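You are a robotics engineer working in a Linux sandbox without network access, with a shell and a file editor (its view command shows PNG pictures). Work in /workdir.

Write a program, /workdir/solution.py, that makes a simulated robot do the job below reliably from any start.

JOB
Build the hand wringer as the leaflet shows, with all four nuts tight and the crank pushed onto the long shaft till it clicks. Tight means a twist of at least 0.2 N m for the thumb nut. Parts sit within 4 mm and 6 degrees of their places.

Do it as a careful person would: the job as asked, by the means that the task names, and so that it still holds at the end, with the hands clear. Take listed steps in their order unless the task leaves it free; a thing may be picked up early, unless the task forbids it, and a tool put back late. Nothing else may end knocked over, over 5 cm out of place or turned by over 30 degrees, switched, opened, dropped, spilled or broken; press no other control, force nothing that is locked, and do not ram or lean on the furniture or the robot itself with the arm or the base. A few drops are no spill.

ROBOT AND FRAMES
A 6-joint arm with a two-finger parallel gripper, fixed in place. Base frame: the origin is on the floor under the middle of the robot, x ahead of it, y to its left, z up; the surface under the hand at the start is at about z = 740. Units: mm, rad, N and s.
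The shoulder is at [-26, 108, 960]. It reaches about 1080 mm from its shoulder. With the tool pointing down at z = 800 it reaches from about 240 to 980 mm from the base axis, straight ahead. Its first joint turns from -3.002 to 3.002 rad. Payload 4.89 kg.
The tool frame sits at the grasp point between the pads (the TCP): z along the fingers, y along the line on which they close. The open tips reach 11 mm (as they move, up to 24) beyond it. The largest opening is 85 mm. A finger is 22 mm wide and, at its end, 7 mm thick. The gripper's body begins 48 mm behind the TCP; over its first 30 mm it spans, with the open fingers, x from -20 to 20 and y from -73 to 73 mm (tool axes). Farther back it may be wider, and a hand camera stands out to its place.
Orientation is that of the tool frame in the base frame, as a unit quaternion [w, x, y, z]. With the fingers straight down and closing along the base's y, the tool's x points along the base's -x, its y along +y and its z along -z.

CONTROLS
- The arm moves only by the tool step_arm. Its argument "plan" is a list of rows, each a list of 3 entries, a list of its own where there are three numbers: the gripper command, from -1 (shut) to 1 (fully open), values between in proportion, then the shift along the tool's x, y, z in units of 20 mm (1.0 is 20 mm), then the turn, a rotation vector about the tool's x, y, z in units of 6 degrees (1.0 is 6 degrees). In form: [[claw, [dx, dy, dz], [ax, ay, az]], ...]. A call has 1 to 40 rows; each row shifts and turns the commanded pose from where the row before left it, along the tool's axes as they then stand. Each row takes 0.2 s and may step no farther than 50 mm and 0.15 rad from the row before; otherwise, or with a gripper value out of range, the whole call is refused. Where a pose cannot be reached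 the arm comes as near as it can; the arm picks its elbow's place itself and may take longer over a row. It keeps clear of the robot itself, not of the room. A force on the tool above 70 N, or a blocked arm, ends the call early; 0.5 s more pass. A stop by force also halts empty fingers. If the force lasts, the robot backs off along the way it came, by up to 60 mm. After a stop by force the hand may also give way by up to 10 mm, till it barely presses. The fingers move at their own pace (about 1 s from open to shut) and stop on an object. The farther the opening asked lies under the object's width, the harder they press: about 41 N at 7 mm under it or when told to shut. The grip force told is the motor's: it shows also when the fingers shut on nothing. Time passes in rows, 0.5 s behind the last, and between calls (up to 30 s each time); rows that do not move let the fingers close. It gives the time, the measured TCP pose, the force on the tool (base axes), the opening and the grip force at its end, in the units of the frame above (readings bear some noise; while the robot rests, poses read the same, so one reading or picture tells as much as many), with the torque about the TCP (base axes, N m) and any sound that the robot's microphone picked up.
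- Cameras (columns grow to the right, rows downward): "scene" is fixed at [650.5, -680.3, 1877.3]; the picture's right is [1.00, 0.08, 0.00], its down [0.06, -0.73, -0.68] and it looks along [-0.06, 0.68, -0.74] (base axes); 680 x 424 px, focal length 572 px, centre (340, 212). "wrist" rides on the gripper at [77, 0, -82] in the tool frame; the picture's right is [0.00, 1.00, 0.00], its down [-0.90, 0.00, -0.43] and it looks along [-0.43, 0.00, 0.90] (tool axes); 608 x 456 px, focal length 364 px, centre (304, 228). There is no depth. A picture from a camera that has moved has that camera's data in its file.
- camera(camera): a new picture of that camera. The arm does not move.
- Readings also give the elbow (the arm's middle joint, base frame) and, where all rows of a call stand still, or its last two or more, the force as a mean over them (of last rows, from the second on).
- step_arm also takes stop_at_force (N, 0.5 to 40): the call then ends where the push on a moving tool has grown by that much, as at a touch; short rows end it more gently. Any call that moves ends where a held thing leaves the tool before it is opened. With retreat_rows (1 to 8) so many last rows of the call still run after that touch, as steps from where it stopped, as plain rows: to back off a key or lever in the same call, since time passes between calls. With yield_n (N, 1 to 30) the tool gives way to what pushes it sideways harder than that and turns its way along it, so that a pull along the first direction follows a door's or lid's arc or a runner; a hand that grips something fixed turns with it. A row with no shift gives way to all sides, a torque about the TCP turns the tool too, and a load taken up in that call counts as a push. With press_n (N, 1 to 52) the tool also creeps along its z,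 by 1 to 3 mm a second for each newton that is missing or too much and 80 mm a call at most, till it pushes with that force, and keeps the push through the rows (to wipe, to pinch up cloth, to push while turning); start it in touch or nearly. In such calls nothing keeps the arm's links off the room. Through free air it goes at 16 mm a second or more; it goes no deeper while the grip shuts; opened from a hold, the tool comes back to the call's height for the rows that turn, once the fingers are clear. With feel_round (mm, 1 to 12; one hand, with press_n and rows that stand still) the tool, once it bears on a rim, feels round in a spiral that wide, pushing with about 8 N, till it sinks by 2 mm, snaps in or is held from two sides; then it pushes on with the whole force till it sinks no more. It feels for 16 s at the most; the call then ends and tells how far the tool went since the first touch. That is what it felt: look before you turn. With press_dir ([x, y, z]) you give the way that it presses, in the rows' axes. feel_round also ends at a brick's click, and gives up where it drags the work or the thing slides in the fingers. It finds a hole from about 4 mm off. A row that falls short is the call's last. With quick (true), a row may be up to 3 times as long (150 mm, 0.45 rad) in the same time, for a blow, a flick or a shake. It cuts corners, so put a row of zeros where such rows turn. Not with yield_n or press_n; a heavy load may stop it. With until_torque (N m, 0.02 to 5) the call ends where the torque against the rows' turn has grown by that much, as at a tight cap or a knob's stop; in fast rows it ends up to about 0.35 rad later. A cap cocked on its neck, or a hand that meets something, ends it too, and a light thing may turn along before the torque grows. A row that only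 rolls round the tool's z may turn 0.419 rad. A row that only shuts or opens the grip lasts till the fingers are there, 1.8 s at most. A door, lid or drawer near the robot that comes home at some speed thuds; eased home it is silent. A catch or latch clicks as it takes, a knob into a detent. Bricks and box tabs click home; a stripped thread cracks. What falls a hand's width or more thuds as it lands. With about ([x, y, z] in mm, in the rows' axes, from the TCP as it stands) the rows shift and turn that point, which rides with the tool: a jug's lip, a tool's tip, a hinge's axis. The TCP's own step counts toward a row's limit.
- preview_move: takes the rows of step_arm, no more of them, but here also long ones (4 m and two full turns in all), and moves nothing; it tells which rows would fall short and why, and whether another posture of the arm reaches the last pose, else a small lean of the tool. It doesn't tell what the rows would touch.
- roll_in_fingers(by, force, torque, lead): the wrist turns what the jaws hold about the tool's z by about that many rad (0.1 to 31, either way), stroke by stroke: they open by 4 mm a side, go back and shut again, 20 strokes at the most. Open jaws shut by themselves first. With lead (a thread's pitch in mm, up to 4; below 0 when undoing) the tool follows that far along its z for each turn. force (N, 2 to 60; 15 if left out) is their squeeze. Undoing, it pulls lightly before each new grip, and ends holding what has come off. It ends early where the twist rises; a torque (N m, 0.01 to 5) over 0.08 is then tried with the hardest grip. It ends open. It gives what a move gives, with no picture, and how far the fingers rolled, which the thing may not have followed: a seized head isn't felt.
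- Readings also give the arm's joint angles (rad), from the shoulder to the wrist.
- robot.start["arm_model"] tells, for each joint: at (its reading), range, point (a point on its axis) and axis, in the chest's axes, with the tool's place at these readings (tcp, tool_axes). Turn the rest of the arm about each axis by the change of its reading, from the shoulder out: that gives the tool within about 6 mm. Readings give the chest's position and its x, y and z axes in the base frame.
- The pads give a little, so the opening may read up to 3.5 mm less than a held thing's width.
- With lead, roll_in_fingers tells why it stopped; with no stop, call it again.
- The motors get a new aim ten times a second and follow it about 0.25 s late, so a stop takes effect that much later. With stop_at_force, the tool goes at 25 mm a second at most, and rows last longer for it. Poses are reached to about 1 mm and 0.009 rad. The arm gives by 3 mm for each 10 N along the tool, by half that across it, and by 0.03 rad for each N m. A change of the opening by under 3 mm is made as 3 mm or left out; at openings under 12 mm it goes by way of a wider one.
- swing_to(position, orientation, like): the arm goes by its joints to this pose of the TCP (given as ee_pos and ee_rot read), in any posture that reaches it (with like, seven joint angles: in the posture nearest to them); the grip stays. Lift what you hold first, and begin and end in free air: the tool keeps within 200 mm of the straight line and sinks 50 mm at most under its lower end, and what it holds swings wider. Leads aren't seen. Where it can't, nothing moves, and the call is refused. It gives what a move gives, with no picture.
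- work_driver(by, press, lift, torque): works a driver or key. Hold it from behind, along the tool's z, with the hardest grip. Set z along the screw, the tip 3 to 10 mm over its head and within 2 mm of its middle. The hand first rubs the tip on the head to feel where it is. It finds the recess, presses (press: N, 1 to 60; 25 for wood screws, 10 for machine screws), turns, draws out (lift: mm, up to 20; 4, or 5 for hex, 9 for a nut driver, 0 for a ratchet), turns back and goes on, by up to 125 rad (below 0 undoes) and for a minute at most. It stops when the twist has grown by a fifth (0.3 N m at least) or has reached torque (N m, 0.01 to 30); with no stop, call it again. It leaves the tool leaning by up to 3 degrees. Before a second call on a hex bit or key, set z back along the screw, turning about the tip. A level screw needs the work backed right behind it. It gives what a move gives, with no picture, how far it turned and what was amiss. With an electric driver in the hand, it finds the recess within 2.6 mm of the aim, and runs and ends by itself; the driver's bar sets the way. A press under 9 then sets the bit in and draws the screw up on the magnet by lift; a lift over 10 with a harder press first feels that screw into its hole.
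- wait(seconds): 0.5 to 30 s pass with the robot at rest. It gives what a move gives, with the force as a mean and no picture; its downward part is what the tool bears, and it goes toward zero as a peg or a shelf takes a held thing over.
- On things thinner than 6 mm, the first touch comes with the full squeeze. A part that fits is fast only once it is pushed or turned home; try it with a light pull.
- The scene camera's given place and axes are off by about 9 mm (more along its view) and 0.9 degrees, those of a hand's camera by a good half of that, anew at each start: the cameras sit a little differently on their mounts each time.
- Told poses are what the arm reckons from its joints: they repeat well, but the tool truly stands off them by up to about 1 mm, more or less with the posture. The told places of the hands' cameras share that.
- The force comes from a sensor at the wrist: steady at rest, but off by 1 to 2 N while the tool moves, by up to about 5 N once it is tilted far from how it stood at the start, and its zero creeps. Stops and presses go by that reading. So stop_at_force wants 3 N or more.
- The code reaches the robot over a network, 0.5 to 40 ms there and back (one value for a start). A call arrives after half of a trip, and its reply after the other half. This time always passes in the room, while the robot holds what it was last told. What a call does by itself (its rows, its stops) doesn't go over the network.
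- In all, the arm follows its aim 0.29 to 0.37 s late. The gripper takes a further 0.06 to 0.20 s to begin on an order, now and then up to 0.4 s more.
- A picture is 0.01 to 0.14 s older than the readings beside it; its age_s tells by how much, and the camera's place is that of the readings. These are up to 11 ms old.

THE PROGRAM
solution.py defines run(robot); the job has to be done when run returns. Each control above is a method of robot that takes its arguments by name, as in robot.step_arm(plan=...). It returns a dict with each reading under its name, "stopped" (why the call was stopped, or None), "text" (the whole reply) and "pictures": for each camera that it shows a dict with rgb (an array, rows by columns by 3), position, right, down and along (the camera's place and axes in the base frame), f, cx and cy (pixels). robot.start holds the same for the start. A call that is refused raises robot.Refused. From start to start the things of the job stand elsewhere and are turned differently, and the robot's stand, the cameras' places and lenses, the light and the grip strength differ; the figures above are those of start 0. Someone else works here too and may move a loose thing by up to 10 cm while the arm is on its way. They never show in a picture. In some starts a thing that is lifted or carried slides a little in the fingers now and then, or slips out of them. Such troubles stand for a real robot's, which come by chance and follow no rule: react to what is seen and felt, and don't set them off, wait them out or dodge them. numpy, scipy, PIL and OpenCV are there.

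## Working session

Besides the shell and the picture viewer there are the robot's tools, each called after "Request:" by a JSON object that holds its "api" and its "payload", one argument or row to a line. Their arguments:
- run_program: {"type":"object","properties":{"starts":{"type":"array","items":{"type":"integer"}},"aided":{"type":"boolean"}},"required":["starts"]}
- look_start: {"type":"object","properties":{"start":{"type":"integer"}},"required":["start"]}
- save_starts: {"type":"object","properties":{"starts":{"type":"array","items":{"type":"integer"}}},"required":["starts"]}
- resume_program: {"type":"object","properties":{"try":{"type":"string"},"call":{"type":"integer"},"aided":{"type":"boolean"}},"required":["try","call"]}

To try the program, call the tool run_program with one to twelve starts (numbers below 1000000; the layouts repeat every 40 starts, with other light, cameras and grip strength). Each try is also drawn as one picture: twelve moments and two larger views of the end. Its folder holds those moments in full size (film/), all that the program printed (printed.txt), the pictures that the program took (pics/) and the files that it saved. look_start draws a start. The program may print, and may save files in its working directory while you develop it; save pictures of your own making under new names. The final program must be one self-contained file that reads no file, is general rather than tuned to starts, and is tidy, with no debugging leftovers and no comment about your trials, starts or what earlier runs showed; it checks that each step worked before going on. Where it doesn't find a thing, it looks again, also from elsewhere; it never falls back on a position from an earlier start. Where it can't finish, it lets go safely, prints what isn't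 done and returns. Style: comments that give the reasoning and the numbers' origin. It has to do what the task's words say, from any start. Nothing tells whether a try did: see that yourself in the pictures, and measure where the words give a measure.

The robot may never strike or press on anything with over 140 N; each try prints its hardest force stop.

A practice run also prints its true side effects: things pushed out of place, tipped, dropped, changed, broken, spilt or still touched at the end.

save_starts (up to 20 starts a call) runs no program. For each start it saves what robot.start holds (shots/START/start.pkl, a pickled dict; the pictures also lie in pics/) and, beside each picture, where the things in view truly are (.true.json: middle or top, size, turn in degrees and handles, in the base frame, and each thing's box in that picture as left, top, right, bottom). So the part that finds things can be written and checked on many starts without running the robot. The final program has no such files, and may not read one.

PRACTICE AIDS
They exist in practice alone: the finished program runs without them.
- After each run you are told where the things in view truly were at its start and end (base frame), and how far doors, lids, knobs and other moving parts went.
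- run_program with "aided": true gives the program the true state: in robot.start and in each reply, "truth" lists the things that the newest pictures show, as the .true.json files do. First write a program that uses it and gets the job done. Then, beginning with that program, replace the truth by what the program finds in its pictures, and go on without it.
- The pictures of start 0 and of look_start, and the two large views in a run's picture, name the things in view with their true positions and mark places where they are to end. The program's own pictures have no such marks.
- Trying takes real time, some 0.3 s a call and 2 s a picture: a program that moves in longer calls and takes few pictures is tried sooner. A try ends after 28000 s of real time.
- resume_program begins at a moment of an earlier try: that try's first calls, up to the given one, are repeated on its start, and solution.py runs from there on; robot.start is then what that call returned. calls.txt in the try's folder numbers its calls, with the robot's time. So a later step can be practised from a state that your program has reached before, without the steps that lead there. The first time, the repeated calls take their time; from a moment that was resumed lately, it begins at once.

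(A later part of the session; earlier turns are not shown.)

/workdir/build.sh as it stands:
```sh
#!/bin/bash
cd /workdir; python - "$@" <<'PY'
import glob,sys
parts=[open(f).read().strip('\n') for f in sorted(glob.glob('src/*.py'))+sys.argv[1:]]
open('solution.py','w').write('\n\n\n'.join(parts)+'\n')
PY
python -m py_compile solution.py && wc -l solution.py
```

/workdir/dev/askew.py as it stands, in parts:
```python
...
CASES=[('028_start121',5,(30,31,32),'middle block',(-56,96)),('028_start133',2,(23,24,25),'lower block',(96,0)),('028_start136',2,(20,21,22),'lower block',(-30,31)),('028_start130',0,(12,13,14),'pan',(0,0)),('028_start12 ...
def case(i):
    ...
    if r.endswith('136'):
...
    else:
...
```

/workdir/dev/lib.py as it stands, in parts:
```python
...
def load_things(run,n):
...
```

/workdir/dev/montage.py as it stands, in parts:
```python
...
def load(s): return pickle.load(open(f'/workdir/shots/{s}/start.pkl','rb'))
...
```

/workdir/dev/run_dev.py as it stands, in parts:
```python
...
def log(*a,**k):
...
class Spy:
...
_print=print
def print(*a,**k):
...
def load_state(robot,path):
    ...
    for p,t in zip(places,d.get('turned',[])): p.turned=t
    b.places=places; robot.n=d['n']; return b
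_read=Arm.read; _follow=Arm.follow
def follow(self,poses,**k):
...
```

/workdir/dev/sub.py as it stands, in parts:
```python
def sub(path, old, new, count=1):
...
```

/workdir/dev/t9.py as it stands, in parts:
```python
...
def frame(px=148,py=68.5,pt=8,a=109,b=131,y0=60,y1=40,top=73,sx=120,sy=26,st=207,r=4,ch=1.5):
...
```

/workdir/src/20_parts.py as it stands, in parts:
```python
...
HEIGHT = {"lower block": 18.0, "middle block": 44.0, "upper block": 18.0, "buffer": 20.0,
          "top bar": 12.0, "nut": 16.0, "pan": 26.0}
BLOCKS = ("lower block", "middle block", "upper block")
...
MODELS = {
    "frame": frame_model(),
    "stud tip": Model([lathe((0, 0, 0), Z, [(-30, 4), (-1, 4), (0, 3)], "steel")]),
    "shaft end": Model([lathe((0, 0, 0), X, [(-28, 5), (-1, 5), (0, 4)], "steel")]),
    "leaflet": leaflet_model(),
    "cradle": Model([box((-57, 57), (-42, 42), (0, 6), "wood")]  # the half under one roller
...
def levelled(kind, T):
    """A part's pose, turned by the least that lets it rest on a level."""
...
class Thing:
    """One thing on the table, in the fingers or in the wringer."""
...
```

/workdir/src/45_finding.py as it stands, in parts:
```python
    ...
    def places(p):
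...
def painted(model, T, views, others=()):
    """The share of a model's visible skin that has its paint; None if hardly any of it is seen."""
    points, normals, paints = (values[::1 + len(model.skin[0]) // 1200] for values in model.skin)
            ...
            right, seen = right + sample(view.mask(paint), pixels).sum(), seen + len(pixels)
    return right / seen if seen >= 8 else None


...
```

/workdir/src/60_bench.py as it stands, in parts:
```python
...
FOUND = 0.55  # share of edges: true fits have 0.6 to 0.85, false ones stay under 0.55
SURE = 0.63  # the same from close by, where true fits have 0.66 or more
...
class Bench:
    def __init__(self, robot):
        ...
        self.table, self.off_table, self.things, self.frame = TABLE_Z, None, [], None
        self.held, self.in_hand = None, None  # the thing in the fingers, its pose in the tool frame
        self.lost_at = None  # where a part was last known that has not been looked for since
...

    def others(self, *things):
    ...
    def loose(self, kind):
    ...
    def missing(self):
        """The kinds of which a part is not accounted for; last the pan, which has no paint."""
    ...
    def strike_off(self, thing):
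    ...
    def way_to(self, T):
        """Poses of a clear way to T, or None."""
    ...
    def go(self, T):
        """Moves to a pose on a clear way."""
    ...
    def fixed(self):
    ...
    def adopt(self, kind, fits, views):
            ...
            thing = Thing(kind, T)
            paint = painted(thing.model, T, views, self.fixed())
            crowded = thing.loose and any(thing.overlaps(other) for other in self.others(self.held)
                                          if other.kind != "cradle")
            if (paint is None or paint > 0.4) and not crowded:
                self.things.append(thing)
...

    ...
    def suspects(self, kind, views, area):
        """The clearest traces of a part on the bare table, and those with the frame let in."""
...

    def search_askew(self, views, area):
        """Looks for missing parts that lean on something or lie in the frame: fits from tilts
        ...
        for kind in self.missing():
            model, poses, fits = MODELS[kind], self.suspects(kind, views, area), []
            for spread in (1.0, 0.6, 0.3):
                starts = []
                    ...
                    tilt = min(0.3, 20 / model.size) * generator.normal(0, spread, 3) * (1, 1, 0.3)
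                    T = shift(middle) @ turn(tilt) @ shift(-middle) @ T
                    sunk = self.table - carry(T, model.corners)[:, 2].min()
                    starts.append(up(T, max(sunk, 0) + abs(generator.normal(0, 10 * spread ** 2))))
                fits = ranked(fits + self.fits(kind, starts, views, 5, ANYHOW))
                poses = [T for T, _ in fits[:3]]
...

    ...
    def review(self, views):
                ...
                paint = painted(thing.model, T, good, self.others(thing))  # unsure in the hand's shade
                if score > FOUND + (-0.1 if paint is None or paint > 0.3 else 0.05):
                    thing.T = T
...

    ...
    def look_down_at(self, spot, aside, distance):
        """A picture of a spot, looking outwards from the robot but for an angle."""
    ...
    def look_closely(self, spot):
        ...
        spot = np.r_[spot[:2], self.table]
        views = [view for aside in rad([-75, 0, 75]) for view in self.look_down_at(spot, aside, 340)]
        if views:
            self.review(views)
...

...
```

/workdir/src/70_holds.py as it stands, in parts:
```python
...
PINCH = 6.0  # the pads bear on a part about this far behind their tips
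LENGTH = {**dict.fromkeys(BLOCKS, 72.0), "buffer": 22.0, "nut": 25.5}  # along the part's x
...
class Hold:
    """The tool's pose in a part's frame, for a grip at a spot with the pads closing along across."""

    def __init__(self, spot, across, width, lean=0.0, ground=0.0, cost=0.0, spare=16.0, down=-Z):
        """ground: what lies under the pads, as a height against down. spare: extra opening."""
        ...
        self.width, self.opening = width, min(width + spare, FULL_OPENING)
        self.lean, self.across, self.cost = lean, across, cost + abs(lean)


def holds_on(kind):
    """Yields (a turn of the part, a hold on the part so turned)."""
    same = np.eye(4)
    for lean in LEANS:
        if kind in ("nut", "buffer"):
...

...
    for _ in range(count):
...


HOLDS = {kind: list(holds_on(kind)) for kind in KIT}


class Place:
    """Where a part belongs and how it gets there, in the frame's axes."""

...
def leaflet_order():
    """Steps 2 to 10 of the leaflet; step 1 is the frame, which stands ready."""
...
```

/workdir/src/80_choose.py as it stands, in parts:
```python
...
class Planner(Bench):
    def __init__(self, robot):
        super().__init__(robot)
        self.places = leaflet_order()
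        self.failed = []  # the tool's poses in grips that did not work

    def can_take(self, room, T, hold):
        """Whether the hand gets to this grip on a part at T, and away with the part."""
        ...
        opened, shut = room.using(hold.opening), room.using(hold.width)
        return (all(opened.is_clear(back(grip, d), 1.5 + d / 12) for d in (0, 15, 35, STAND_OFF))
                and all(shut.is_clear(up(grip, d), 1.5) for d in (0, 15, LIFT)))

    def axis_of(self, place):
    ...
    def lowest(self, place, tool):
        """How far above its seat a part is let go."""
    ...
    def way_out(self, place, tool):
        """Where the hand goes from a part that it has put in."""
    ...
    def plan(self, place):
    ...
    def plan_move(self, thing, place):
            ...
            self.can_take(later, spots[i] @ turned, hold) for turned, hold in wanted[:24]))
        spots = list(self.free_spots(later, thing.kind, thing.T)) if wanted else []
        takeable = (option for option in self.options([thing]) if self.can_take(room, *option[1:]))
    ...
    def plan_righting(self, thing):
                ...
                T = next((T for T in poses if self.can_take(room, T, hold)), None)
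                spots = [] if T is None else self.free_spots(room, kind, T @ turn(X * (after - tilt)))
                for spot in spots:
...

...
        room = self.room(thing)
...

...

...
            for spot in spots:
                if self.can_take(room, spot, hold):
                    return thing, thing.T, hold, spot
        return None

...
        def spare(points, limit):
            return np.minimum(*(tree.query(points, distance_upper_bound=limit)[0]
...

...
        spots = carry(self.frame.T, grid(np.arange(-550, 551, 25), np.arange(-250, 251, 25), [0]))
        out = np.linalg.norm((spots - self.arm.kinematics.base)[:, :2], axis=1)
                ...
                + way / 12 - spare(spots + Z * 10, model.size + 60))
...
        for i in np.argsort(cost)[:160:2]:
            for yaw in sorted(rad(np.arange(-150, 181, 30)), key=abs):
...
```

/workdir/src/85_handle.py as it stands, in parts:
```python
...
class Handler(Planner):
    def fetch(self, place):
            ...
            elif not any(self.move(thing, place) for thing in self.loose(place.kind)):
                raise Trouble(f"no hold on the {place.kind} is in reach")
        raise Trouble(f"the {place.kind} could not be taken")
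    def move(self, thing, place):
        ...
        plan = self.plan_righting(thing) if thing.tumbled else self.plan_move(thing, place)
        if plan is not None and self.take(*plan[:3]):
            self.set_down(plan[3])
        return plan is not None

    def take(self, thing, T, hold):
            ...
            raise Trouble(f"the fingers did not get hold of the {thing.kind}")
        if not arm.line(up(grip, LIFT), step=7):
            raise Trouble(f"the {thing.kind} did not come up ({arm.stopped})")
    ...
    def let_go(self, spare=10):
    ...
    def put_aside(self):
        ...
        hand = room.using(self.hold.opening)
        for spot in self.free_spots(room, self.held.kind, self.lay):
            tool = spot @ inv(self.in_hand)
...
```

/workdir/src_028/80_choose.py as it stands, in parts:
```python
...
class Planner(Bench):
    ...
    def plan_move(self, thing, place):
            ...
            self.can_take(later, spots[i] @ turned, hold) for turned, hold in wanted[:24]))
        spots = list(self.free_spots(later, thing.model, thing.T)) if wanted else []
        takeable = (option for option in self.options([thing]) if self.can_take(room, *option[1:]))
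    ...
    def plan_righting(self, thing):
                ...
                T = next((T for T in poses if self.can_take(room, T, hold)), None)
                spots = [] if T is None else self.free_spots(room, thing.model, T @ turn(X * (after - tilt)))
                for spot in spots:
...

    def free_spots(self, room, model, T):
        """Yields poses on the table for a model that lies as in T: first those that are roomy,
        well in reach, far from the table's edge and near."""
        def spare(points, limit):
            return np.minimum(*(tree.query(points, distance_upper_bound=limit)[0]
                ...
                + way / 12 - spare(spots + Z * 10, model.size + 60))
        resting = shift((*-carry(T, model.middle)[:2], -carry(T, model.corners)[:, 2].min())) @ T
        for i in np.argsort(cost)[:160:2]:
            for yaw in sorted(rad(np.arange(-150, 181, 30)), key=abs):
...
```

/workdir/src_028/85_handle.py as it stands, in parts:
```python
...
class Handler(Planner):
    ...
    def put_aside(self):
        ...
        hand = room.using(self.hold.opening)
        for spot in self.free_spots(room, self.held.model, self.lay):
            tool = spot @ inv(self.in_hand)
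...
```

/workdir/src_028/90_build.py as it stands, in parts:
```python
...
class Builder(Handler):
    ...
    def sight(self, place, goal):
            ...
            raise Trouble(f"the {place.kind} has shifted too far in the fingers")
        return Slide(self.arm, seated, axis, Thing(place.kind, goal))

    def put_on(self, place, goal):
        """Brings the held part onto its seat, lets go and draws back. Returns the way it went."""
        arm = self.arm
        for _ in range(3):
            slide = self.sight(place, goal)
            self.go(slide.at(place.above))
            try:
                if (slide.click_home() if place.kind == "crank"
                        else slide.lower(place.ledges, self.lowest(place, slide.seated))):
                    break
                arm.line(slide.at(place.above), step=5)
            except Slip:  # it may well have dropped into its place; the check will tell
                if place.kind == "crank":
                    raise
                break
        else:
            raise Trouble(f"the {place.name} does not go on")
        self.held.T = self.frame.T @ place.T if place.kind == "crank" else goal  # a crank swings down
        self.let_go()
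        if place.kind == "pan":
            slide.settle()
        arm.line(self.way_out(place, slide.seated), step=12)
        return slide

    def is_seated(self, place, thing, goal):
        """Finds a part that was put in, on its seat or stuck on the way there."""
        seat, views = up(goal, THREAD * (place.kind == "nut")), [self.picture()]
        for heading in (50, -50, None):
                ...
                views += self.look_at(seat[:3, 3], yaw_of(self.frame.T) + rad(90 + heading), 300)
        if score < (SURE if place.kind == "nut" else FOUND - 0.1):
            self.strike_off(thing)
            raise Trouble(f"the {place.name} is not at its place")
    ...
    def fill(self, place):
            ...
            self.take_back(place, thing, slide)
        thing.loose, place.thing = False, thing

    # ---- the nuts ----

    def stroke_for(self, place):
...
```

View /workdir/view/a.png

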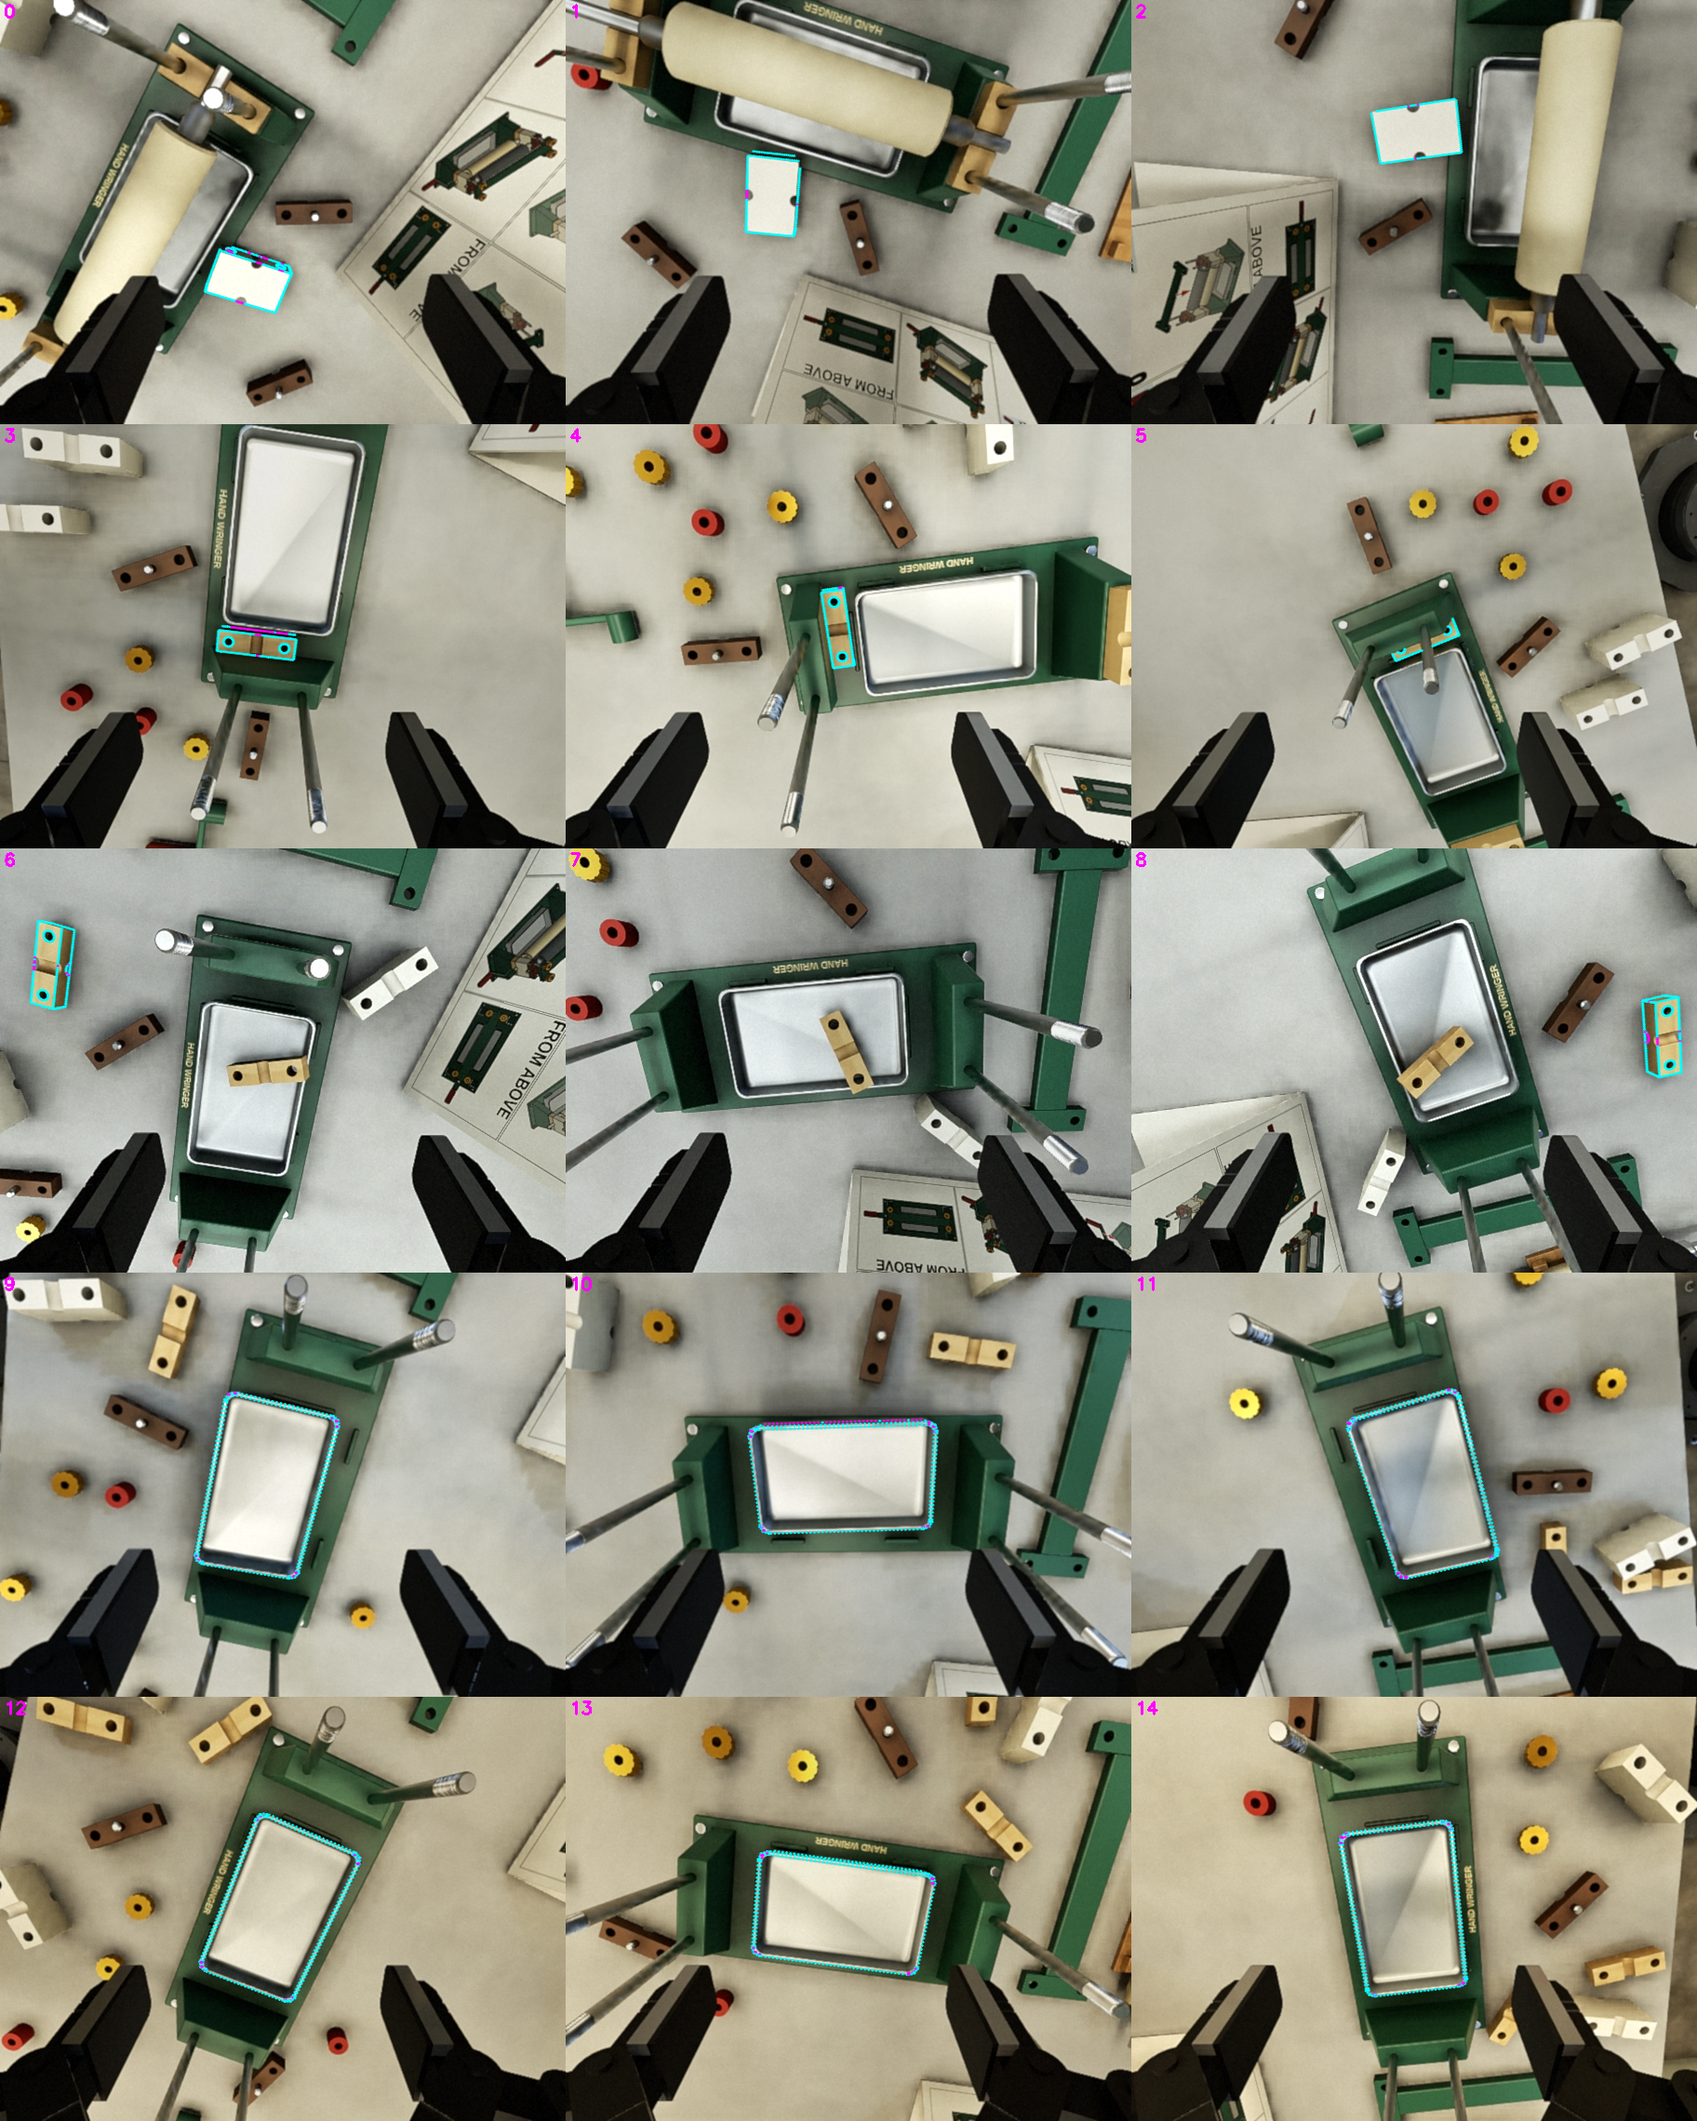

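```bash
cd /workdir && python - <<'E'
import sys; sys.path.insert(0,'dev')
from sub import sub
sub('dev/askew.py',"t=b.places[1].thing; b.things.remove(t); b.places[1].thing=None","t=b.places[1].thing; t.loose=True; t.T=b.frame.T@flat(-83,-193,0,0); t.T=[x for x in load_things(r,1) if x.kind==kind and gap(x.T,t.T)[0]<20][0].T; b.places[1].thing=None")
sub('src/70_holds.py','''HOLDS = {kind''','''def chance_holds(thing, count=4000):
    """Yields holds picked at random on a small part: on any two opposite faces, anywhere on them
    and at any lean. Some of them may reach into a corner where the usual ones do not."""
    kind, generator = thing.kind, np.random.default_rng(0)
    half = np.array([LENGTH[kind], 20 if kind in BLOCKS else LENGTH[kind], HEIGHT[kind]]) / 2
    for _ in range(count):
        k = generator.integers(3)
        across = np.eye(3)[k] * generator.choice((-1, 1))
        # The pads reach 6 mm beyond the spot and 11 mm to its sides, so a spot on the edge will do.
        spot = generator.uniform(-half, half) * (1 - abs(across))
        if kind not in BLOCKS:  # what is round is held across any diameter, and through its axis
            across = carry(turn(Z * generator.uniform(0, np.pi)), across)
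            spot = Z * spot[2] + np.cross(across, Z) * generator.uniform(-2, 2)
        sink = np.cross(across, np.cross(across, thing.T[2, :3]))
        if np.linalg.norm(sink) > np.cos(rad(40)) and not (kind == "upper block" and k == 2):
            yield Hold(spot + Z * half[2], across, 2 * half[k], generator.normal(0, 0.45), -99,
                       spare=generator.uniform(6, 14), down=unit(sink))


HOLDS = {kind''')
sub('src/80_choose.py','''    def free_spots(self, room, model, T):
        """Yields poses on the table for a model that lies as in T: first those that are roomy,
        well in reach, far from the table's edge and near."""
''','''    def plan_rescue(self, thing):
        """(thing, its pose, hold, spot) to get a small part out of a corner as it lies, or None."""
        room = self.room(thing)
        spots = list(itertools.islice(self.free_spots(room, thing.kind, thing.T), 150))
        holds = [hold for hold in (chance_holds(thing) if thing.kind in LENGTH else [])
                 if self.can_take(room, thing.T, hold)]

        def merit(hold):  # room for the hand, and a grip near the part's middle
            return (room.using(hold.opening).clearance(thing.T @ hold.T, enough=5)
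                    - 0.2 * np.linalg.norm(carry(inv(hold.T), thing.model.middle)
                                           - Z * (tip_reach(hold.width) - PINCH)))

        for hold in sorted(holds, key=merit, reverse=True)[:30]:
            for spot in spots:
                if self.can_take(room, spot, hold):
                    return thing, thing.T, hold, spot
        return None

    def free_spots(self, room, kind, T):
        """Yields poses on the table for a part that lies about as in T: first those that are
        roomy, well in reach, far from the table's edge and near."""
''')
sub('src/80_choose.py','''        spots = carry(self.frame.T, grid(np.arange(-550''','''        model, resting = MODELS[kind], levelled(kind, T)
        spots = carry(self.frame.T, grid(np.arange(-550''')
sub('src/80_choose.py','''        resting = shift((*-carry(T, model.middle)[:2], -carry(T, model.corners)[:, 2].min())) @ T
''','''        resting[:3, 3] -= (*carry(resting, model.middle)[:2],
                           carry(resting, model.corners)[:, 2].min())
''')
sub('src/80_choose.py','self.free_spots(later, thing.model, thing.T)','self.free_spots(later, thing.kind, thing.T)')
sub('src/80_choose.py','self.free_spots(room, thing.model, T @ turn','self.free_spots(room, kind, T @ turn')
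sub('src/85_handle.py','self.free_spots(room, self.held.model, self.lay)','self.free_spots(room, self.held.kind, self.lay)')
E
cd dev && export OMP_NUM_THREADS=1 OPENBLAS_NUM_THREADS=1 && python askew.py && cat > rescue.py <<'E'
from askew import *
found=pickle.load(open('askew.pkl','rb'))
for i in range(len(CASES)):
    b,vs,kind,area=case(i); th=Thing(*found[i][0]); 
    if th.T[2,2]<-0.5: th.T=th.T@up(turn(Y*np.pi),HEIGHT[kind])
    b.things.append(th); place=[p for p in b.places if p.kind==kind][-1]
    t=time.process_time(); res={}
    for name,f in (('plan',lambda:b.plan(place)),('move',lambda:b.plan_righting(th) if th.tumbled else b.plan_move(th,place)),('rescue',lambda:b.plan_rescue(th))):
        p=f(); 
        print(CASES[i][0],name,p and (p[0] is th,'across',p[2].across,'w',p[2].width,round(p[2].opening),'lean',round(np.degrees(p[2].lean)),'tcp',p[2].T[:3,3],'clear',round(b.room(th).using(p[2].opening).clearance(p[1]@p[2].T),1)),round(time.process_time()-t,1))
E
python rescue.py
```

```text
028_start121 [('middle block', array([ 41., 103.,  17.]), 94, np.float64(0.78))] 9.7
028_start133 [('lower block', array([ 97., -17.,  27.]), 179, np.float64(0.78))] 6.3
028_start136 [('lower block', array([-26.,  17.,  24.]), 19, np.float64(0.83))] 6.8
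028_start130 [('pan', array([  0., -17.,  13.]), 4, np.float64(0.78))] 10.8
028_start127 [('pan', array([-0.,  1.,  9.]), 0, np.float64(0.81))] 9.7
028_start121 plan None 0.0
028_start121 move None 2.4
028_start121 rescue (True, 'across', array([0., 0., 1.]), 'w', np.float64(44.0), 51, 'lean', 32, 'tcp', array([-7.96, 13.75, 22.  ]), 'clear', np.float64(11.3)) 6.2
028_start133 plan None 0.1
028_start133 move None 1.1
028_start133 rescue None 4.7
028_start136 plan (True, 'across', array([-0., -1., -0.]), 'w', 20, 36, 'lean', 0, 'tcp', array([ 0.  ,  0.  , 28.82]), 'clear', np.float64(15.0)) 0.1
028_start136 move (True, 'across', array([-0., -1., -0.]), 'w', 20, 36, 'lean', 0, 'tcp', array([ 0.  ,  0.  , 28.82]), 'clear', np.float64(15.0)) 0.8
028_start136 rescue (True, 'across', array([1., 0., 0.]), 'w', np.float64(72.0), 85, 'lean', 8, 'tcp', array([ 0.  , -0.1 , 18.47]), 'clear', np.float64(5.9)) 17.0
028_start130 plan (True, 'across', array([-0., -1., -0.]), 'w', 3.0, 23, 'lean', 0, 'tcp', array([ 0.  , 48.5 , 32.45]), 'clear', np.float64(15.9)) 0.1
028_start130 move (True, 'across', array([-0., -1., -0.]), 'w', 3.0, 23, 'lean', 0, 'tcp', array([ 0.  , 48.5 , 32.45]), 'clear', np.float64(15.9)) 3.6
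028_start130 rescue None 5.8
028_start127 plan (True, 'across', array([0., 1., 0.]), 'w', 3.0, 23, 'lean', 0, 'tcp', array([  0.  , -48.5 ,  32.45]), 'clear', np.float64(8.8)) 0.1
028_start127 move (True, 'across', array([0., 1., 0.]), 'w', 3.0, 23, 'lean', 0, 'tcp', array([  0.  , -48.5 ,  32.45]), 'clear', np.float64(8.8)) 3.0
028_start127 rescue None 3.3
```

```bash
cd /workdir/dev && export OMP_NUM_THREADS=1 OPENBLAS_NUM_THREADS=1 && python - <<'E'
from askew import *
found=pickle.load(open('askew.pkl','rb'))
b,vs,kind,area=case(1); th=Thing(*found[1][0]); th.T=th.T@up(turn(Y*np.pi),18); b.things.append(th)
room=b.room(th); print(inv(b.frame.T)@th.T); res=[]
for h in chance_holds(th,20000):
    if h.width!=72: continue
    g=th.T@h.T; o=room.using(h.opening); c=o.clearance(g)
    if c>-2: res.append((c,[round(o.clearance(back(g,d))-1.5-d/12,1) for d in (0,15,35,75)],[round(room.using(72).clearance(up(g,d))-1.5,1) for d in (0,15,35)],round(np.degrees(h.lean)),h.across[0],np.round(h.T[:3,3],1)))
res.sort(key=lambda r:-r[0]); print(len(res))
for r in res[:12]: print(*[np.round(x,1) for x in r])
E
```

```text
[[ -0.01  -1.    -0.03  97.63]
 [  1.    -0.01  -0.   -16.99]
 [  0.    -0.03   1.     8.58]
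 [  0.     0.     0.     1.  ]]
110
1.2 [-0.3 -0.  10.5 22.2] [-3.2 -2.4 -2.5] -24 1.0 [ 0.   2.4 26.2]
0.7 [-0.8 -2.4  8.7 20.8] [-3.  -1.9 -2.1] -21 1.0 [ 0.   2.6 21.3]
0.6 [-0.9 -2.3 12.  22.2] [-2.7 -1.5 -1.9] -26 1.0 [ 0.   3.2 24.9]
0.5 [-1.  -1.8  8.3 19.7] [-3.5 -2.8 -2.7] -21 1.0 [ 0.   1.9 20.5]
0.4 [-1.1 -2.3 11.3 16.9] [-3.7 -3.9 -3.3] -34 1.0 [ 0.   2.2 25. ]
0.3 [-1.2 -1.9  9.5 22.2] [-2.7 -1.6 -1.6] -23 1.0 [ 0.   2.8 23. ]
0.3 [-1.2 -2.8  9.1 21.5] [-2.8 -1.9 -1.9] -21 1.0 [ 0.   2.8 20.5]
0.2 [-1.3 -0.9  8.4 21.3] [-4.1 -3.  -3.6] -22 1.0 [ 0.   1.2 21.5]
0.2 [-1.3 -1.9  9.3 19.6] [-1.2  0.2  0.3] -20 1.0 [ 0.   4.7 26.5]
0.1 [-1.4 -2.6 11.3 22.2] [-3.3 -2.4 -2.7] -29 1.0 [ 0.   3.  24.5]
0.1 [-1.4 -2.7 12.3 22.2] [-1.7 -0.2 -0.3] -24 1.0 [ 0.   4.7 26.1]
-0.1 [-1.6 -2.6  7.5 22.2] [-4.1 -3.2 -3.3] -24 1.0 [ 0.   1.8 20.1]
```

```bash
cd /workdir && python - <<'E'
import sys; sys.path.insert(0,'dev')
from sub import sub
sub('src/70_holds.py','''    def __init__(self, spot, across, width, lean=0.0,''','''    margin = 1.5  # the gap that the hand keeps to other things

    def __init__(self, spot, across, width, lean=0.0,''')
sub('src/70_holds.py','''        self.lean, self.across, self.cost = lean, across, cost + abs(lean)
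''','''        self.lean, self.across, self.cost = lean, across, cost + abs(lean)

    def tips(self, T):
        """The height of the pads' lowest corner, with the part at T."""
        corners = grid((-11, 11), np.array([-0.5, 0.5]) * (self.opening + 14), [tip_reach(self.width)])
        return carry(T @ self.T, corners)[:, 2].min()
''')
sub('src/70_holds.py','''            yield Hold(spot + Z * half[2], across, 2 * half[k], generator.normal(0, 0.45), -99,
                       spare=generator.uniform(6, 14), down=unit(sink))
''','''            hold = Hold(spot + Z * half[2], across, 2 * half[k], generator.normal(0, 0.45), -99,
                        spare=generator.uniform(6, 14), down=unit(sink))
            hold.margin = -1.5  # as a last resort the fingers may brush past; their way in is felt
            yield hold
''')
sub('src/70_holds.py','count=4000','count=6000')
sub('src/80_choose.py','''opened.is_clear(back(grip, d), 1.5 + d / 12)''','''opened.is_clear(back(grip, d), hold.margin + d / 12)''')
sub('src/80_choose.py','''shut.is_clear(up(grip, d), 1.5)''','''shut.is_clear(up(grip, d), hold.margin)''')
s=open('src/80_choose.py').read()
a=s.index('    def plan_rescue('); b=s.index('    def free_spots(')
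s=s[:a]+'''    def plan_rescue(self, thing):
        """(thing, its pose, hold, spot) to get a small part out of a corner as it lies, or None."""
        room = self.room(thing)

        def works(T, hold):
            return hold.tips(T) > self.table + 1.5 and self.can_take(room, T, hold)

        def merit(hold):  # room for the hand, and a grip near the part's middle
            pads = carry(hold.T, Z * (tip_reach(hold.width) - PINCH))
            return (room.using(hold.opening).clearance(thing.T @ hold.T, enough=5)
                    - 0.2 * np.linalg.norm(pads - thing.model.middle))

        holds = list(itertools.islice((h for h in chance_holds(thing) if works(thing.T, h)), 100))
        spots = list(itertools.islice(self.free_spots(room, thing.kind, thing.T), 150))
        return next(((thing, thing.T, hold, spot) for hold in sorted(holds, key=merit, reverse=True)
                     for spot in spots if works(spot, hold)), None)

'''+s[b:]
open('src/80_choose.py','w').write(s)
sub('src/85_handle.py','''        if plan is not None and self.take(*plan[:3]):
            self.set_down(plan[3])
''','''        if plan is None and thing.kind in LENGTH and self.is_cornered(thing):
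            plan = self.plan_rescue(thing)
        if plan is not None and self.take(*plan[:3]):
            self.set_down(plan[3])
''')
sub('src/80_choose.py','''    def plan_rescue(self, thing):''','''    def is_cornered(self, thing):
        """Whether a part has another thing within 40 mm, the room that the fingers need."""
        return self.room(thing).tree.query(carry(thing.T, thing.model.corners))[0].min() < 40

    def plan_rescue(self, thing):''')
sub('src/85_handle.py','''        if not arm.line(up(grip, LIFT), step=7):''','''        if not arm.line(up(grip, LIFT), step=7, stop_at_force=25):''')
sub('src/85_handle.py','''                raise Trouble(f"no hold on the {place.kind} is in reach")''','''                self.failed = []
                self.strike_off(self.loose(place.kind)[0])  # a new look may show it lying otherwise
                raise Trouble(f"no hold on the {place.kind} is in reach")''')
E
cd dev && export OMP_NUM_THREADS=1 OPENBLAS_NUM_THREADS=1 && python rescue.py 2>&1 | grep rescue
```

```text
028_start121 rescue (True, 'across', array([0., 0., 1.]), 'w', np.float64(44.0), 54, 'lean', 9, 'tcp', array([ 3.34, 17.46, 22.  ]), 'clear', np.float64(9.5)) 3.8
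028_start133 rescue (True, 'across', array([1., 0., 0.]), 'w', np.float64(72.0), 79, 'lean', -23, 'tcp', array([ 0.  ,  2.8 , 23.01]), 'clear', np.float64(0.3)) 6.7
028_start136 rescue (True, 'across', array([-0., -1., -0.]), 'w', np.float64(20.0), 27, 'lean', -33, 'tcp', array([ 3.65,  0.  , 27.87]), 'clear', np.float64(13.3)) 2.7
  File "/workdir/dev/rescue.py", line 9, in <module>
  File "/workdir/dev/rescue.py", line 8, in <lambda>
    for name,f in (('plan',lambda:b.plan(place)),('move',lambda:b.plan_righting(th) if th.tumbled else b.plan_move(th,place)),('rescue',lambda:b.plan_rescue(th))):
  File "/workdir/src/80_choose.py", line 149, in plan_rescue
```

```bash
cd /workdir && python - <<'E'
import sys; sys.path.insert(0,'dev')
from sub import sub
s=open('src/90_build.py').read()
a=s.index('    def put_on('); b=s.index('    def is_seated(')
s=s[:a]+'''    def put_on(self, place, goal):
        """Brings the held part onto its seat, lets go and draws back. Returns the way it went."""
        arm = self.arm
        slide = Slide(arm, goal @ inv(self.in_hand), self.axis_of(place), Thing(place.kind, goal))
        try:
            for _ in range(3):
                slide = self.sight(place, goal)
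                self.go(slide.at(place.above))
                if (slide.click_home() if place.kind == "crank"
                        else slide.lower(place.ledges, self.lowest(place, slide.seated))):
                    break
                arm.line(slide.at(place.above), step=5)
            else:
                raise Trouble(f"the {place.name} does not go on")
        except Slip:  # over its place it may well have dropped in; the check will tell
            if place.kind == "crank" or np.linalg.norm((arm.T - slide.seated)[:2, 3]) > 45:
                raise
        self.held.T = self.frame.T @ place.T if place.kind == "crank" else goal  # a crank swings
        kept = arm.grasp
        self.let_go()
        if kept and place.kind == "pan":
            slide.settle()
        below = up(arm.aim, -min(slide.height, place.above), slide.axis)
        arm.line(self.way_out(place, below), step=12)
        return slide

'''+s[b:]
s=s.replace('''        if score < (SURE if place.kind == "nut" else FOUND - 0.1):
''','''        if (score < (SURE if place.kind == "nut" else FOUND - 0.1)
                or painted(thing.model, T, views, self.others(thing)) < 0.3):
''')
s=s.replace('''        thing.loose, place.thing = False, thing
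''','''        thing.loose, place.thing = False, thing
        if place.kind == "pan":
            thing.model = MODELS["open pan"]
''')
s=s.replace('''        return Slide(self.arm, seated, axis, Thing(place.kind, goal))''','''        return Slide(self.arm, seated, axis, Thing(place.kind, goal))''')
open('src/90_build.py','w').write(s)
sub('src/45_finding.py','''has its paint; None if hardly any of it is seen."""''','''has its paint; 1 if too little of it is seen."""''')
sub('src/45_finding.py','if seen >= 8 else None','if seen >= 8 else 1.0')
sub('src/60_bench.py','''            paint = painted(thing.model, T, views, self.fixed())
''','')
sub('src/60_bench.py','''            if (paint is None or paint > 0.4) and not crowded:''','''            if painted(thing.model, T, views, self.fixed()) > 0.4 and not crowded:''')
sub('src/60_bench.py','''(-0.1 if paint is None or paint > 0.3 else 0.05)''','''(-0.1 if paint > 0.3 else 0.05)''')
sub('src/60_bench.py','''            model, poses, fits = MODELS[kind], self.suspects(kind, views, area), []
''','''            model, fits = MODELS[kind], []
            poses = self.suspects(kind, views, area) + self.perches(kind, area)
''')
sub('src/60_bench.py','''                    T = shift(middle) @ turn(tilt) @ shift(-middle) @ T
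                    sunk = self.table - carry(T, model.corners)[:, 2].min()
                    starts.append(up(T, max(sunk, 0) + abs(generator.normal(0, 10 * spread ** 2))))
''','''                    offset = generator.normal(0, spread ** 2, 3) * (5, 5, 10)
                    T = shift(middle + offset) @ turn(tilt) @ shift(-middle) @ T
                    sunk = self.table - carry(T, model.corners)[:, 2].min()
                    starts.append(up(T, 2 * max(sunk, 0)))
''')
sub('src/60_bench.py','''    def search_askew(self''','''    def perches(self, kind, area):
        """Poses over the empty places in an area, where a part may have stuck as it fell."""
        return [up(self.frame.T @ place.T, height) for place in self.places
                if place.kind == kind and place.thing is None
                and np.linalg.norm((self.frame.T @ place.T - area[0])[:2, 3]) < 100
                for height in np.arange(0, place.above, 25)]

    def search_askew(self''')
sub('src/60_bench.py','''        views = [view for aside in rad([-75, 0, 75]) for view in self.look_down_at(spot, aside, 340)]
''','''        distance = 310 + max((MODELS[kind].size for kind in self.missing()), default=0)
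        views = [view for aside in rad([-75, 0, 75])
                 for view in self.look_down_at(spot, aside, distance)]
''')
sub('src/60_bench.py','''        self.held, self.in_hand = None, None  # the thing''','''        self.places = leaflet_order()
        self.held, self.in_hand = None, None  # the thing''')
sub('src/80_choose.py','''        self.places = leaflet_order()
''','')
sub('dev/run_dev.py','''    b.places=places; robot.n''','''    if places[0].thing: places[0].thing.model=MODELS['open pan']
    b.places=places; robot.n''')
# Place and leaflet_order are used by the bench: move them ahead of it
s=open('src/70_holds.py').read()
print(s[s.index('class Place'):][:300])
E
cd dev && export OMP_NUM_THREADS=1 OPENBLAS_NUM_THREADS=1 && python askew.py; ls ../layouts | tr '\n' ' '; cat tumble.py
```

```text
class Place:
    """Where a part belongs and how it gets there, in the frame's axes."""

    def __init__(self, name, kind, x=0.0, y=0.0):
        self.name, self.kind = name, kind
        self.thing, self.done = None, False  # the part that was put in; whether it was seen to sit
        self.T = fl
028_start121 [('middle block', array([ 41., 103.,  17.]), 94, np.float64(0.78))] 10.0
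028_start133 [('lower block', array([ 97., -17.,  27.]), 178, np.float64(0.78))] 11.0
028_start136 [('lower block', array([-26.,  17.,  24.]), 19, np.float64(0.84))] 11.1
028_start130 [('pan', array([ -0., -17.,  14.]), 5, np.float64(0.78))] 13.3
028_start127 [('pan', array([-0.,  1.,  9.]), 1, np.float64(0.81))] 12.6
0.pkl 12.pkl 13.pkl 16.pkl 26.pkl 29.pkl 3.pkl 30.pkl 34.pkl 37.pkl 4.pkl 6.pkl t0.pkl t1.pkl t10.pkl t11.pkl t12.pkl t13.pkl t14.pkl t15.pkl t16.pkl t17.pkl t18.pkl t19.pkl t2.pkl t20.pkl t21.pkl t22.pkl t23.pkl t24.pkl t25.pkl t26.pkl t27.pkl t28.pkl t29.pkl t3.pkl t30.pkl t31.pkl t32.pkl t33.pkl t34.pkl t35.pkl t36.pkl t37.pkl t38.pkl t39.pkl t4.pkl t5.pkl t6.pkl t7.pkl t8.pkl t9.pkl # dev experiment: tip parts over on purpose, forget them, find and right them
def tip(b,thing,after):
    room=b.room(thing); tilt=np.arccos(np.clip(thing.T[2,2],-1,1))
    if tilt<0.3: tilt=0
    poses=[thing.T@turn(Z*y) for y in ([0] if tilt else np.arange(0,6.28,rad(180 if 'block' in thing.kind else 20)))]
    for hold in turning_holds(thing.kind,tilt,after):
        for T in poses:
            if b.can_take(room,T,hold):
                for spot in b.free_spots(room,thing.model,T@turn(X*(after-tilt))):
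                    if b.can_take(room,spot,hold) and (after>2 or any(b.can_take(room,spot,h) for h in list(turning_holds(thing.kind,after,np.pi))[:2])):
                        if b.take(thing,T,hold): b.set_down(spot); return True
                        return False
                break
    return False
def run(robot):
    robot=Spy(robot); b=Builder(robot); b.survey(); b.floor=None
    for kind,tilts in (('nut',(90,180)),('nut',(90,180)),('lower block',(90,180)),('buffer',(90,)),('nut',(90,180)),('lower block',(90,)),('nut',(90,180)),('middle block',(90,))):
        try:
            b.free_hand()
            if b.missing(): b.find_again()
            things=sorted(b.loose(kind),key=lambda t:(getattr(t,'used',False),abs(np.linalg.norm(t.T[:2,3])-650)))
            th=things[0]
            ok=all(tip(b,th,rad(a)) for a in tilts)
            print('TIPPED',kind,ok,round(np.degrees(np.arccos(min(th.T[2,2],1)))))
            old=b.others(th)
            if th in b.things: b.strike_off(th)
            b.find_again()
            place=[p for p in b.places if p.kind==kind][0]
            for n in range(7):
                try:
                    b.free_hand()
                    if b.missing(): b.find_again()
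                    th=min(b.loose(kind),key=lambda t:(t in old,t.T[2,2]))
                    if th.tumbled:
                        if not b.move(th,place): print('NO PLAN'); break
                    else:
                        opt=next(o for o in b.options([th]) if b.can_take(b.room(th),*o[1:]))
                        b.arm.opening=opt[2].opening; b.go(back(opt[1]@opt[2].T,STAND_OFF)); v=b.picture(); b.review([v]); b.check_way_up(th,[v])
                        if th in b.things and not th.tumbled: th.used=True; print('UPRIGHT after',n); break
                except Trouble as e: print('trouble',e)
        except Trouble as e: print('outer trouble',e)
    b.withdraw()
```

```bash
cd /workdir && sed -i 's/room,thing.model,T@turn/room,thing.kind,T@turn/' dev/tumble.py && for r in 101 109 110 116; do echo $r $(grep STATE runs/026_start$r/log.txt | sed -E 's/STATE state_?(.*).pkl after call /\1:/' | tr '\n' ' '); done; cat dev/full.py | head -20; ls dev
cat > dev/drops.py <<'E'
# dev: resume from a state and let parts go late in their carry
import json
CFG=json.loads('''@CFG@''')
G=np.random.default_rng(CFG['seed']); DROPS={}; _go=Bench.go
def drop(self,way,k):
    arm=self.arm
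    if k>30: arm.follow(way[:k-10]); way=way[k-10:]; k=10
    way=(way+[way[-1]]*4)[:k+3]
    class R:
        Refused=self.robot.Refused
        def step_arm(s,plan,**o):
            for row in plan[k:]: row[0]=min(1,2*(self.hold.width+14)/85-1)
            return self.robot.step_arm(plan=plan,**o)
    arm.robot=R(); arm.grasp=None
    try: arm.follow(way)
    finally: arm.robot=self.robot
    arm.opening=min(self.hold.width+14,85)
    print('DROP',self.held.kind,np.round((inv(self.frame.T)@way[k+1]@self.in_hand)[:3,3]))
    raise Slip('it was dropped')
def go(self,T):
    if self.held and self.arm.grasp and PUT[0]:
        key=sum(p.thing is not None for p in self.places); n=DROPS.get(key,0)
        mode=CFG['modes'].get(self.held.kind,'')[n:n+1]
        far=gap(self.arm.aim,T)[0]>70
        if mode and (mode=='e')!=far:
            way=self.way_to(T)
            if way:
                DROPS[key]=n+1
                h=np.array([carry(P@self.in_hand,self.held.model.corners)[:,2].min()-self.table for P in way]); low=max(int((h<80).sum()),2)
                k={'e':lambda:G.integers(0,len(way)),'l':lambda:G.integers(0,low),'h':lambda:G.integers(min(low,len(way)-2),len(way)-1)}[mode]()
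                drop(self,way,int(k))
    return _go(self,T)
Bench.go=go
PUT=[False]; _put=Builder.put_on
def put_on(self,place,goal):
    PUT[0]=True
    try: return _put(self,place,goal)
    finally: PUT[0]=False
Builder.put_on=put_on
def run(robot):
    import traceback
    robot=Spy(robot); b=load_state(robot,CFG['state']); robot.pics=100
    try:
        for place in [p for p in b.places if p.thing is None][:CFG['count']]:
            b.persist(b.fill,place); print('FILLED',place.name,place.done)
            if place.kind=='nut' and CFG.get('run_down'): b.persist(b.run_down,place)
            if place.kind=='crank': b.persist(b.hang_crank,place)
    except Trouble as e: print('STOP',e)
    except Exception: _print(traceback.format_exc()[-900:])
    b.withdraw()
E
cat > dev/mk.sh <<'E'
#!/bin/bash
# mk.sh run state seed count modes-json
cd /workdir; sed "s#@CFG@#{\"state\":\"/workdir/runs/$1/state$2.pkl\",\"seed\":$3,\"count\":$4,\"modes\":$5}#" dev/drops.py > /tmp/drops.py
./build.sh dev/run_dev.py dev/full.py /tmp/drops.py; grep "state$2.pkl" runs/$1/log.txt
E
chmod +x dev/mk.sh; dev/mk.sh 026_start101 0 1 3 '{"pan":"he","lower block":"he"}'
```

```text
101 0:16 1:55 2:76 3:115 4:132 5:153 6:178 7:195 8:218 9:260 10:278 11:301 12:321 13:369 14:416 15:463 tighten:511 16:824
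109 0:16 1:63 2:84 3:104 4:121 5:142 6:163 7:180 8:201 9:235 10:254 11:273 12:293 13:345 14:396 15:496 tighten:544 16:829
110 0:16 1:49 2:69 3:91 4:108 5:131 6:166 7:183 8:205 9:225 10:244 11:263 12:285 13:333 14:380 15:476 tighten:526 16:951
116 0:16 1:63 2:83 3:106 4:123 5:146 6:167 7:184 8:211 9:231 10:251 11:273 12:304 13:351 14:398 15:445 tighten:493 16:758
_run=run
def run(robot):
    import traceback
    t=time.process_time()
    try: _run(Spy(robot))
    except Exception: _print(traceback.format_exc()[-900:])
    _print('calls',SPY[0].n,'pics',SPY[0].pics,'cpu',round(time.process_time()-t))
askew.pkl
askew.py
ba0.pkl
ba0.py
base.py
dry.py
exp1.py
exp2.py
exp3.py
exp4.py
exp5.py
exp6.py
exp7.py
full.py
gain.py
holes.py
inhand.py
inject.py
jit.py
lib.py
mklayouts.py
mkstates.py
mont.py
montage.py
probe.py
replay.py
rescue.py
run_dev.py
stat.py
stat2.py
stock0.pkl
stock12.pkl
stock13.pkl
stock16.pkl
stock26.pkl
stock29.pkl
stock3.pkl
stock30.pkl
stock34.pkl
stock37.pkl
stock4.pkl
stock6.pkl
sub.py
surv.py
survey_run.py
t1.py
t10.py
t11.py
t12.py
t13.py
t14.py
t15.py
t16.py
t17.py
t18.py
t19.py
t2.py
t20.py
t21.py
t22.py
t23.py
t24.py
t3.py
t30.py
t31.py
t32.py
t33.py
t34.py
t35.py
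t36.py
t37.py
t38.py
t4.py
t40.py
t41.py
t42.py
t43.py
t44.py
t45.py
t46.py
t47.py
t48.py
t49.py
t5.py
t6.py
t7.py
t8.py
t9.py
top.py
tri.py
tumble.py
2655 solution.py
STATE state0.pkl after call 16
```

Request:
{"api": "resume_program", "payload": {
  "try": "026_start101",
  "call": 16
}}

```text
start 101: the program ran to its end; ended at 790 s after 273 calls; force stops 0; side effects: none; picture: runs/029_start101/film.png
truly, at the start (base frame, mm): lower bearing block middle [456.0, 347.0, 749.0], turned 23.0 degrees; middle bearing block middle [517.0, 284.0, 762.0], turned -21.0 degrees; upper bearing block middle [659.0, 145.0, 754.0], turned -129.0 degrees; rubber buffer middle [762.0, 62.0, 750.0], turned -131.0 degrees; lower bearing block middle [829.0, 301.0, 749.0], turned -33.0 degrees; middle bearing block middle [682.0, 310.0, 762.0], turned -139.0 degrees; upper bearing block middle [589.0, 258.0, 754.0], turned -78.0 degrees; rubber buffer middle [885.0, 489.0, 750.0], turned -118.0 degrees; drive roller middle [402.0, 571.0, 768.0], turned -43.0 degrees; pressure roller middle [351.0, 637.0, 768.0], turned -43.0 degrees; top bar middle [478.0, 509.0, 746.0], turned 44.0 degrees; drip pan middle [1025.0, 222.0, 753.0], turned 7.0 degrees; thumb nut middle [664.0, 210.0, 748.0], turned -174.0 degrees; thumb nut middle [908.0, 421.0, 748.0], turned -166.0 degrees; thumb nut middle [859.0, 243.0, 748.0], turned 103.0 degrees; thumb nut middle [963.0, -7.0, 748.0], turned -26.0 degrees
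truly, at the end (base frame, mm): lower bearing block middle [611.0, 499.0, 824.0], turned -45.0 degrees; middle bearing block middle [517.0, 284.0, 762.0], turned -21.0 degrees; upper bearing block middle [659.0, 145.0, 754.0], turned -129.0 degrees; rubber buffer middle [762.0, 62.0, 750.0], turned -131.0 degrees; lower bearing block middle [1039.0, 477.0, 749.0], turned -51.0 degrees; middle bearing block middle [682.0, 310.0, 762.0], turned -139.0 degrees; upper bearing block middle [589.0, 258.0, 754.0], turned -78.0 degrees; rubber buffer middle [885.0, 489.0, 750.0], turned -117.0 degrees; drive roller middle [402.0, 571.0, 768.0], turned -43.0 degrees; pressure roller middle [351.0, 637.0, 768.0], turned -43.0 degrees; top bar middle [478.0, 509.0, 746.0], turned 44.0 degrees; drip pan middle [696.0, 413.0, 761.0], turned -45.0 degrees; thumb nut middle [664.0, 210.0, 748.0], turned -174.0 degrees; thumb nut middle [909.0, 423.0, 748.0], turned -164.0 degrees; thumb nut middle [862.0, 249.0, 748.0], turned 107.0 degrees; thumb nut middle [963.0, -7.0, 748.0], turned -26.0 degrees
[26] DROP pan [194. -64. 232.]
[26] Trying again, since it was dropped.
[79] looked for ['pan'] pics 102 127 found [('lower block', [161.0, 31.0, 0.0], 0), ('pan', [223.0, -21.0, 9.0], 9)] missing ['nut']
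[89] DROP pan [ 0.  0. 83.]
[93] FILLED drip pan True
[102] DROP lower block [-38.  32. 224.]
[102] Trying again, since it was dropped.
[125] looked for ['lower block', 'nut'] pics 132 142 found [('lower block', [-35.0, -93.0, 18.0], 180), ('nut', [234.0, 1.0, 0.0], 0)] missing []
[133] set down lower block [ 259. -127.]
[148] set down lower block [ 225. -100.]
[166] DROP lower block [-119.   -0.  228.]
[170] FILLED left lower block True
[177] set down lower block [ 225. -100.]
[193] DROP lower block [120.  32. 224.]
[201] Trying again, since the right lower block is not at its place.
[207] looked for ['lower block'] pics 156 158 found [('lower block', [102.0, 204.0, 10.0], 90)] missing []
[217] set down lower block [ 217. -105.]
[231] set down lower block [ 216. -100.]
[245] set down lower block [ 225. -100.]
[262] DROP lower block [119.  33. 236.]
[270] Trying again, since the right lower block is not at its place.
[276] looked for ['lower block'] pics 170 172 found [('lower block', [189.0, 288.0, 14.0], 88)] missing []
[276] Trying again, since no hold on the lower block is in reach.
[282] looked for ['lower block'] pics 173 175 found [('lower block', [197.0, 287.0, 0.0], 0)] missing []
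[282] Trying again, since no hold on the lower block is in reach.
[288] looked for ['lower block'] pics 176 178 found [('lower block', [197.0, 287.0, 0.0], 0)] missing []
[288] STOP no hold on the lower block is in reach
```

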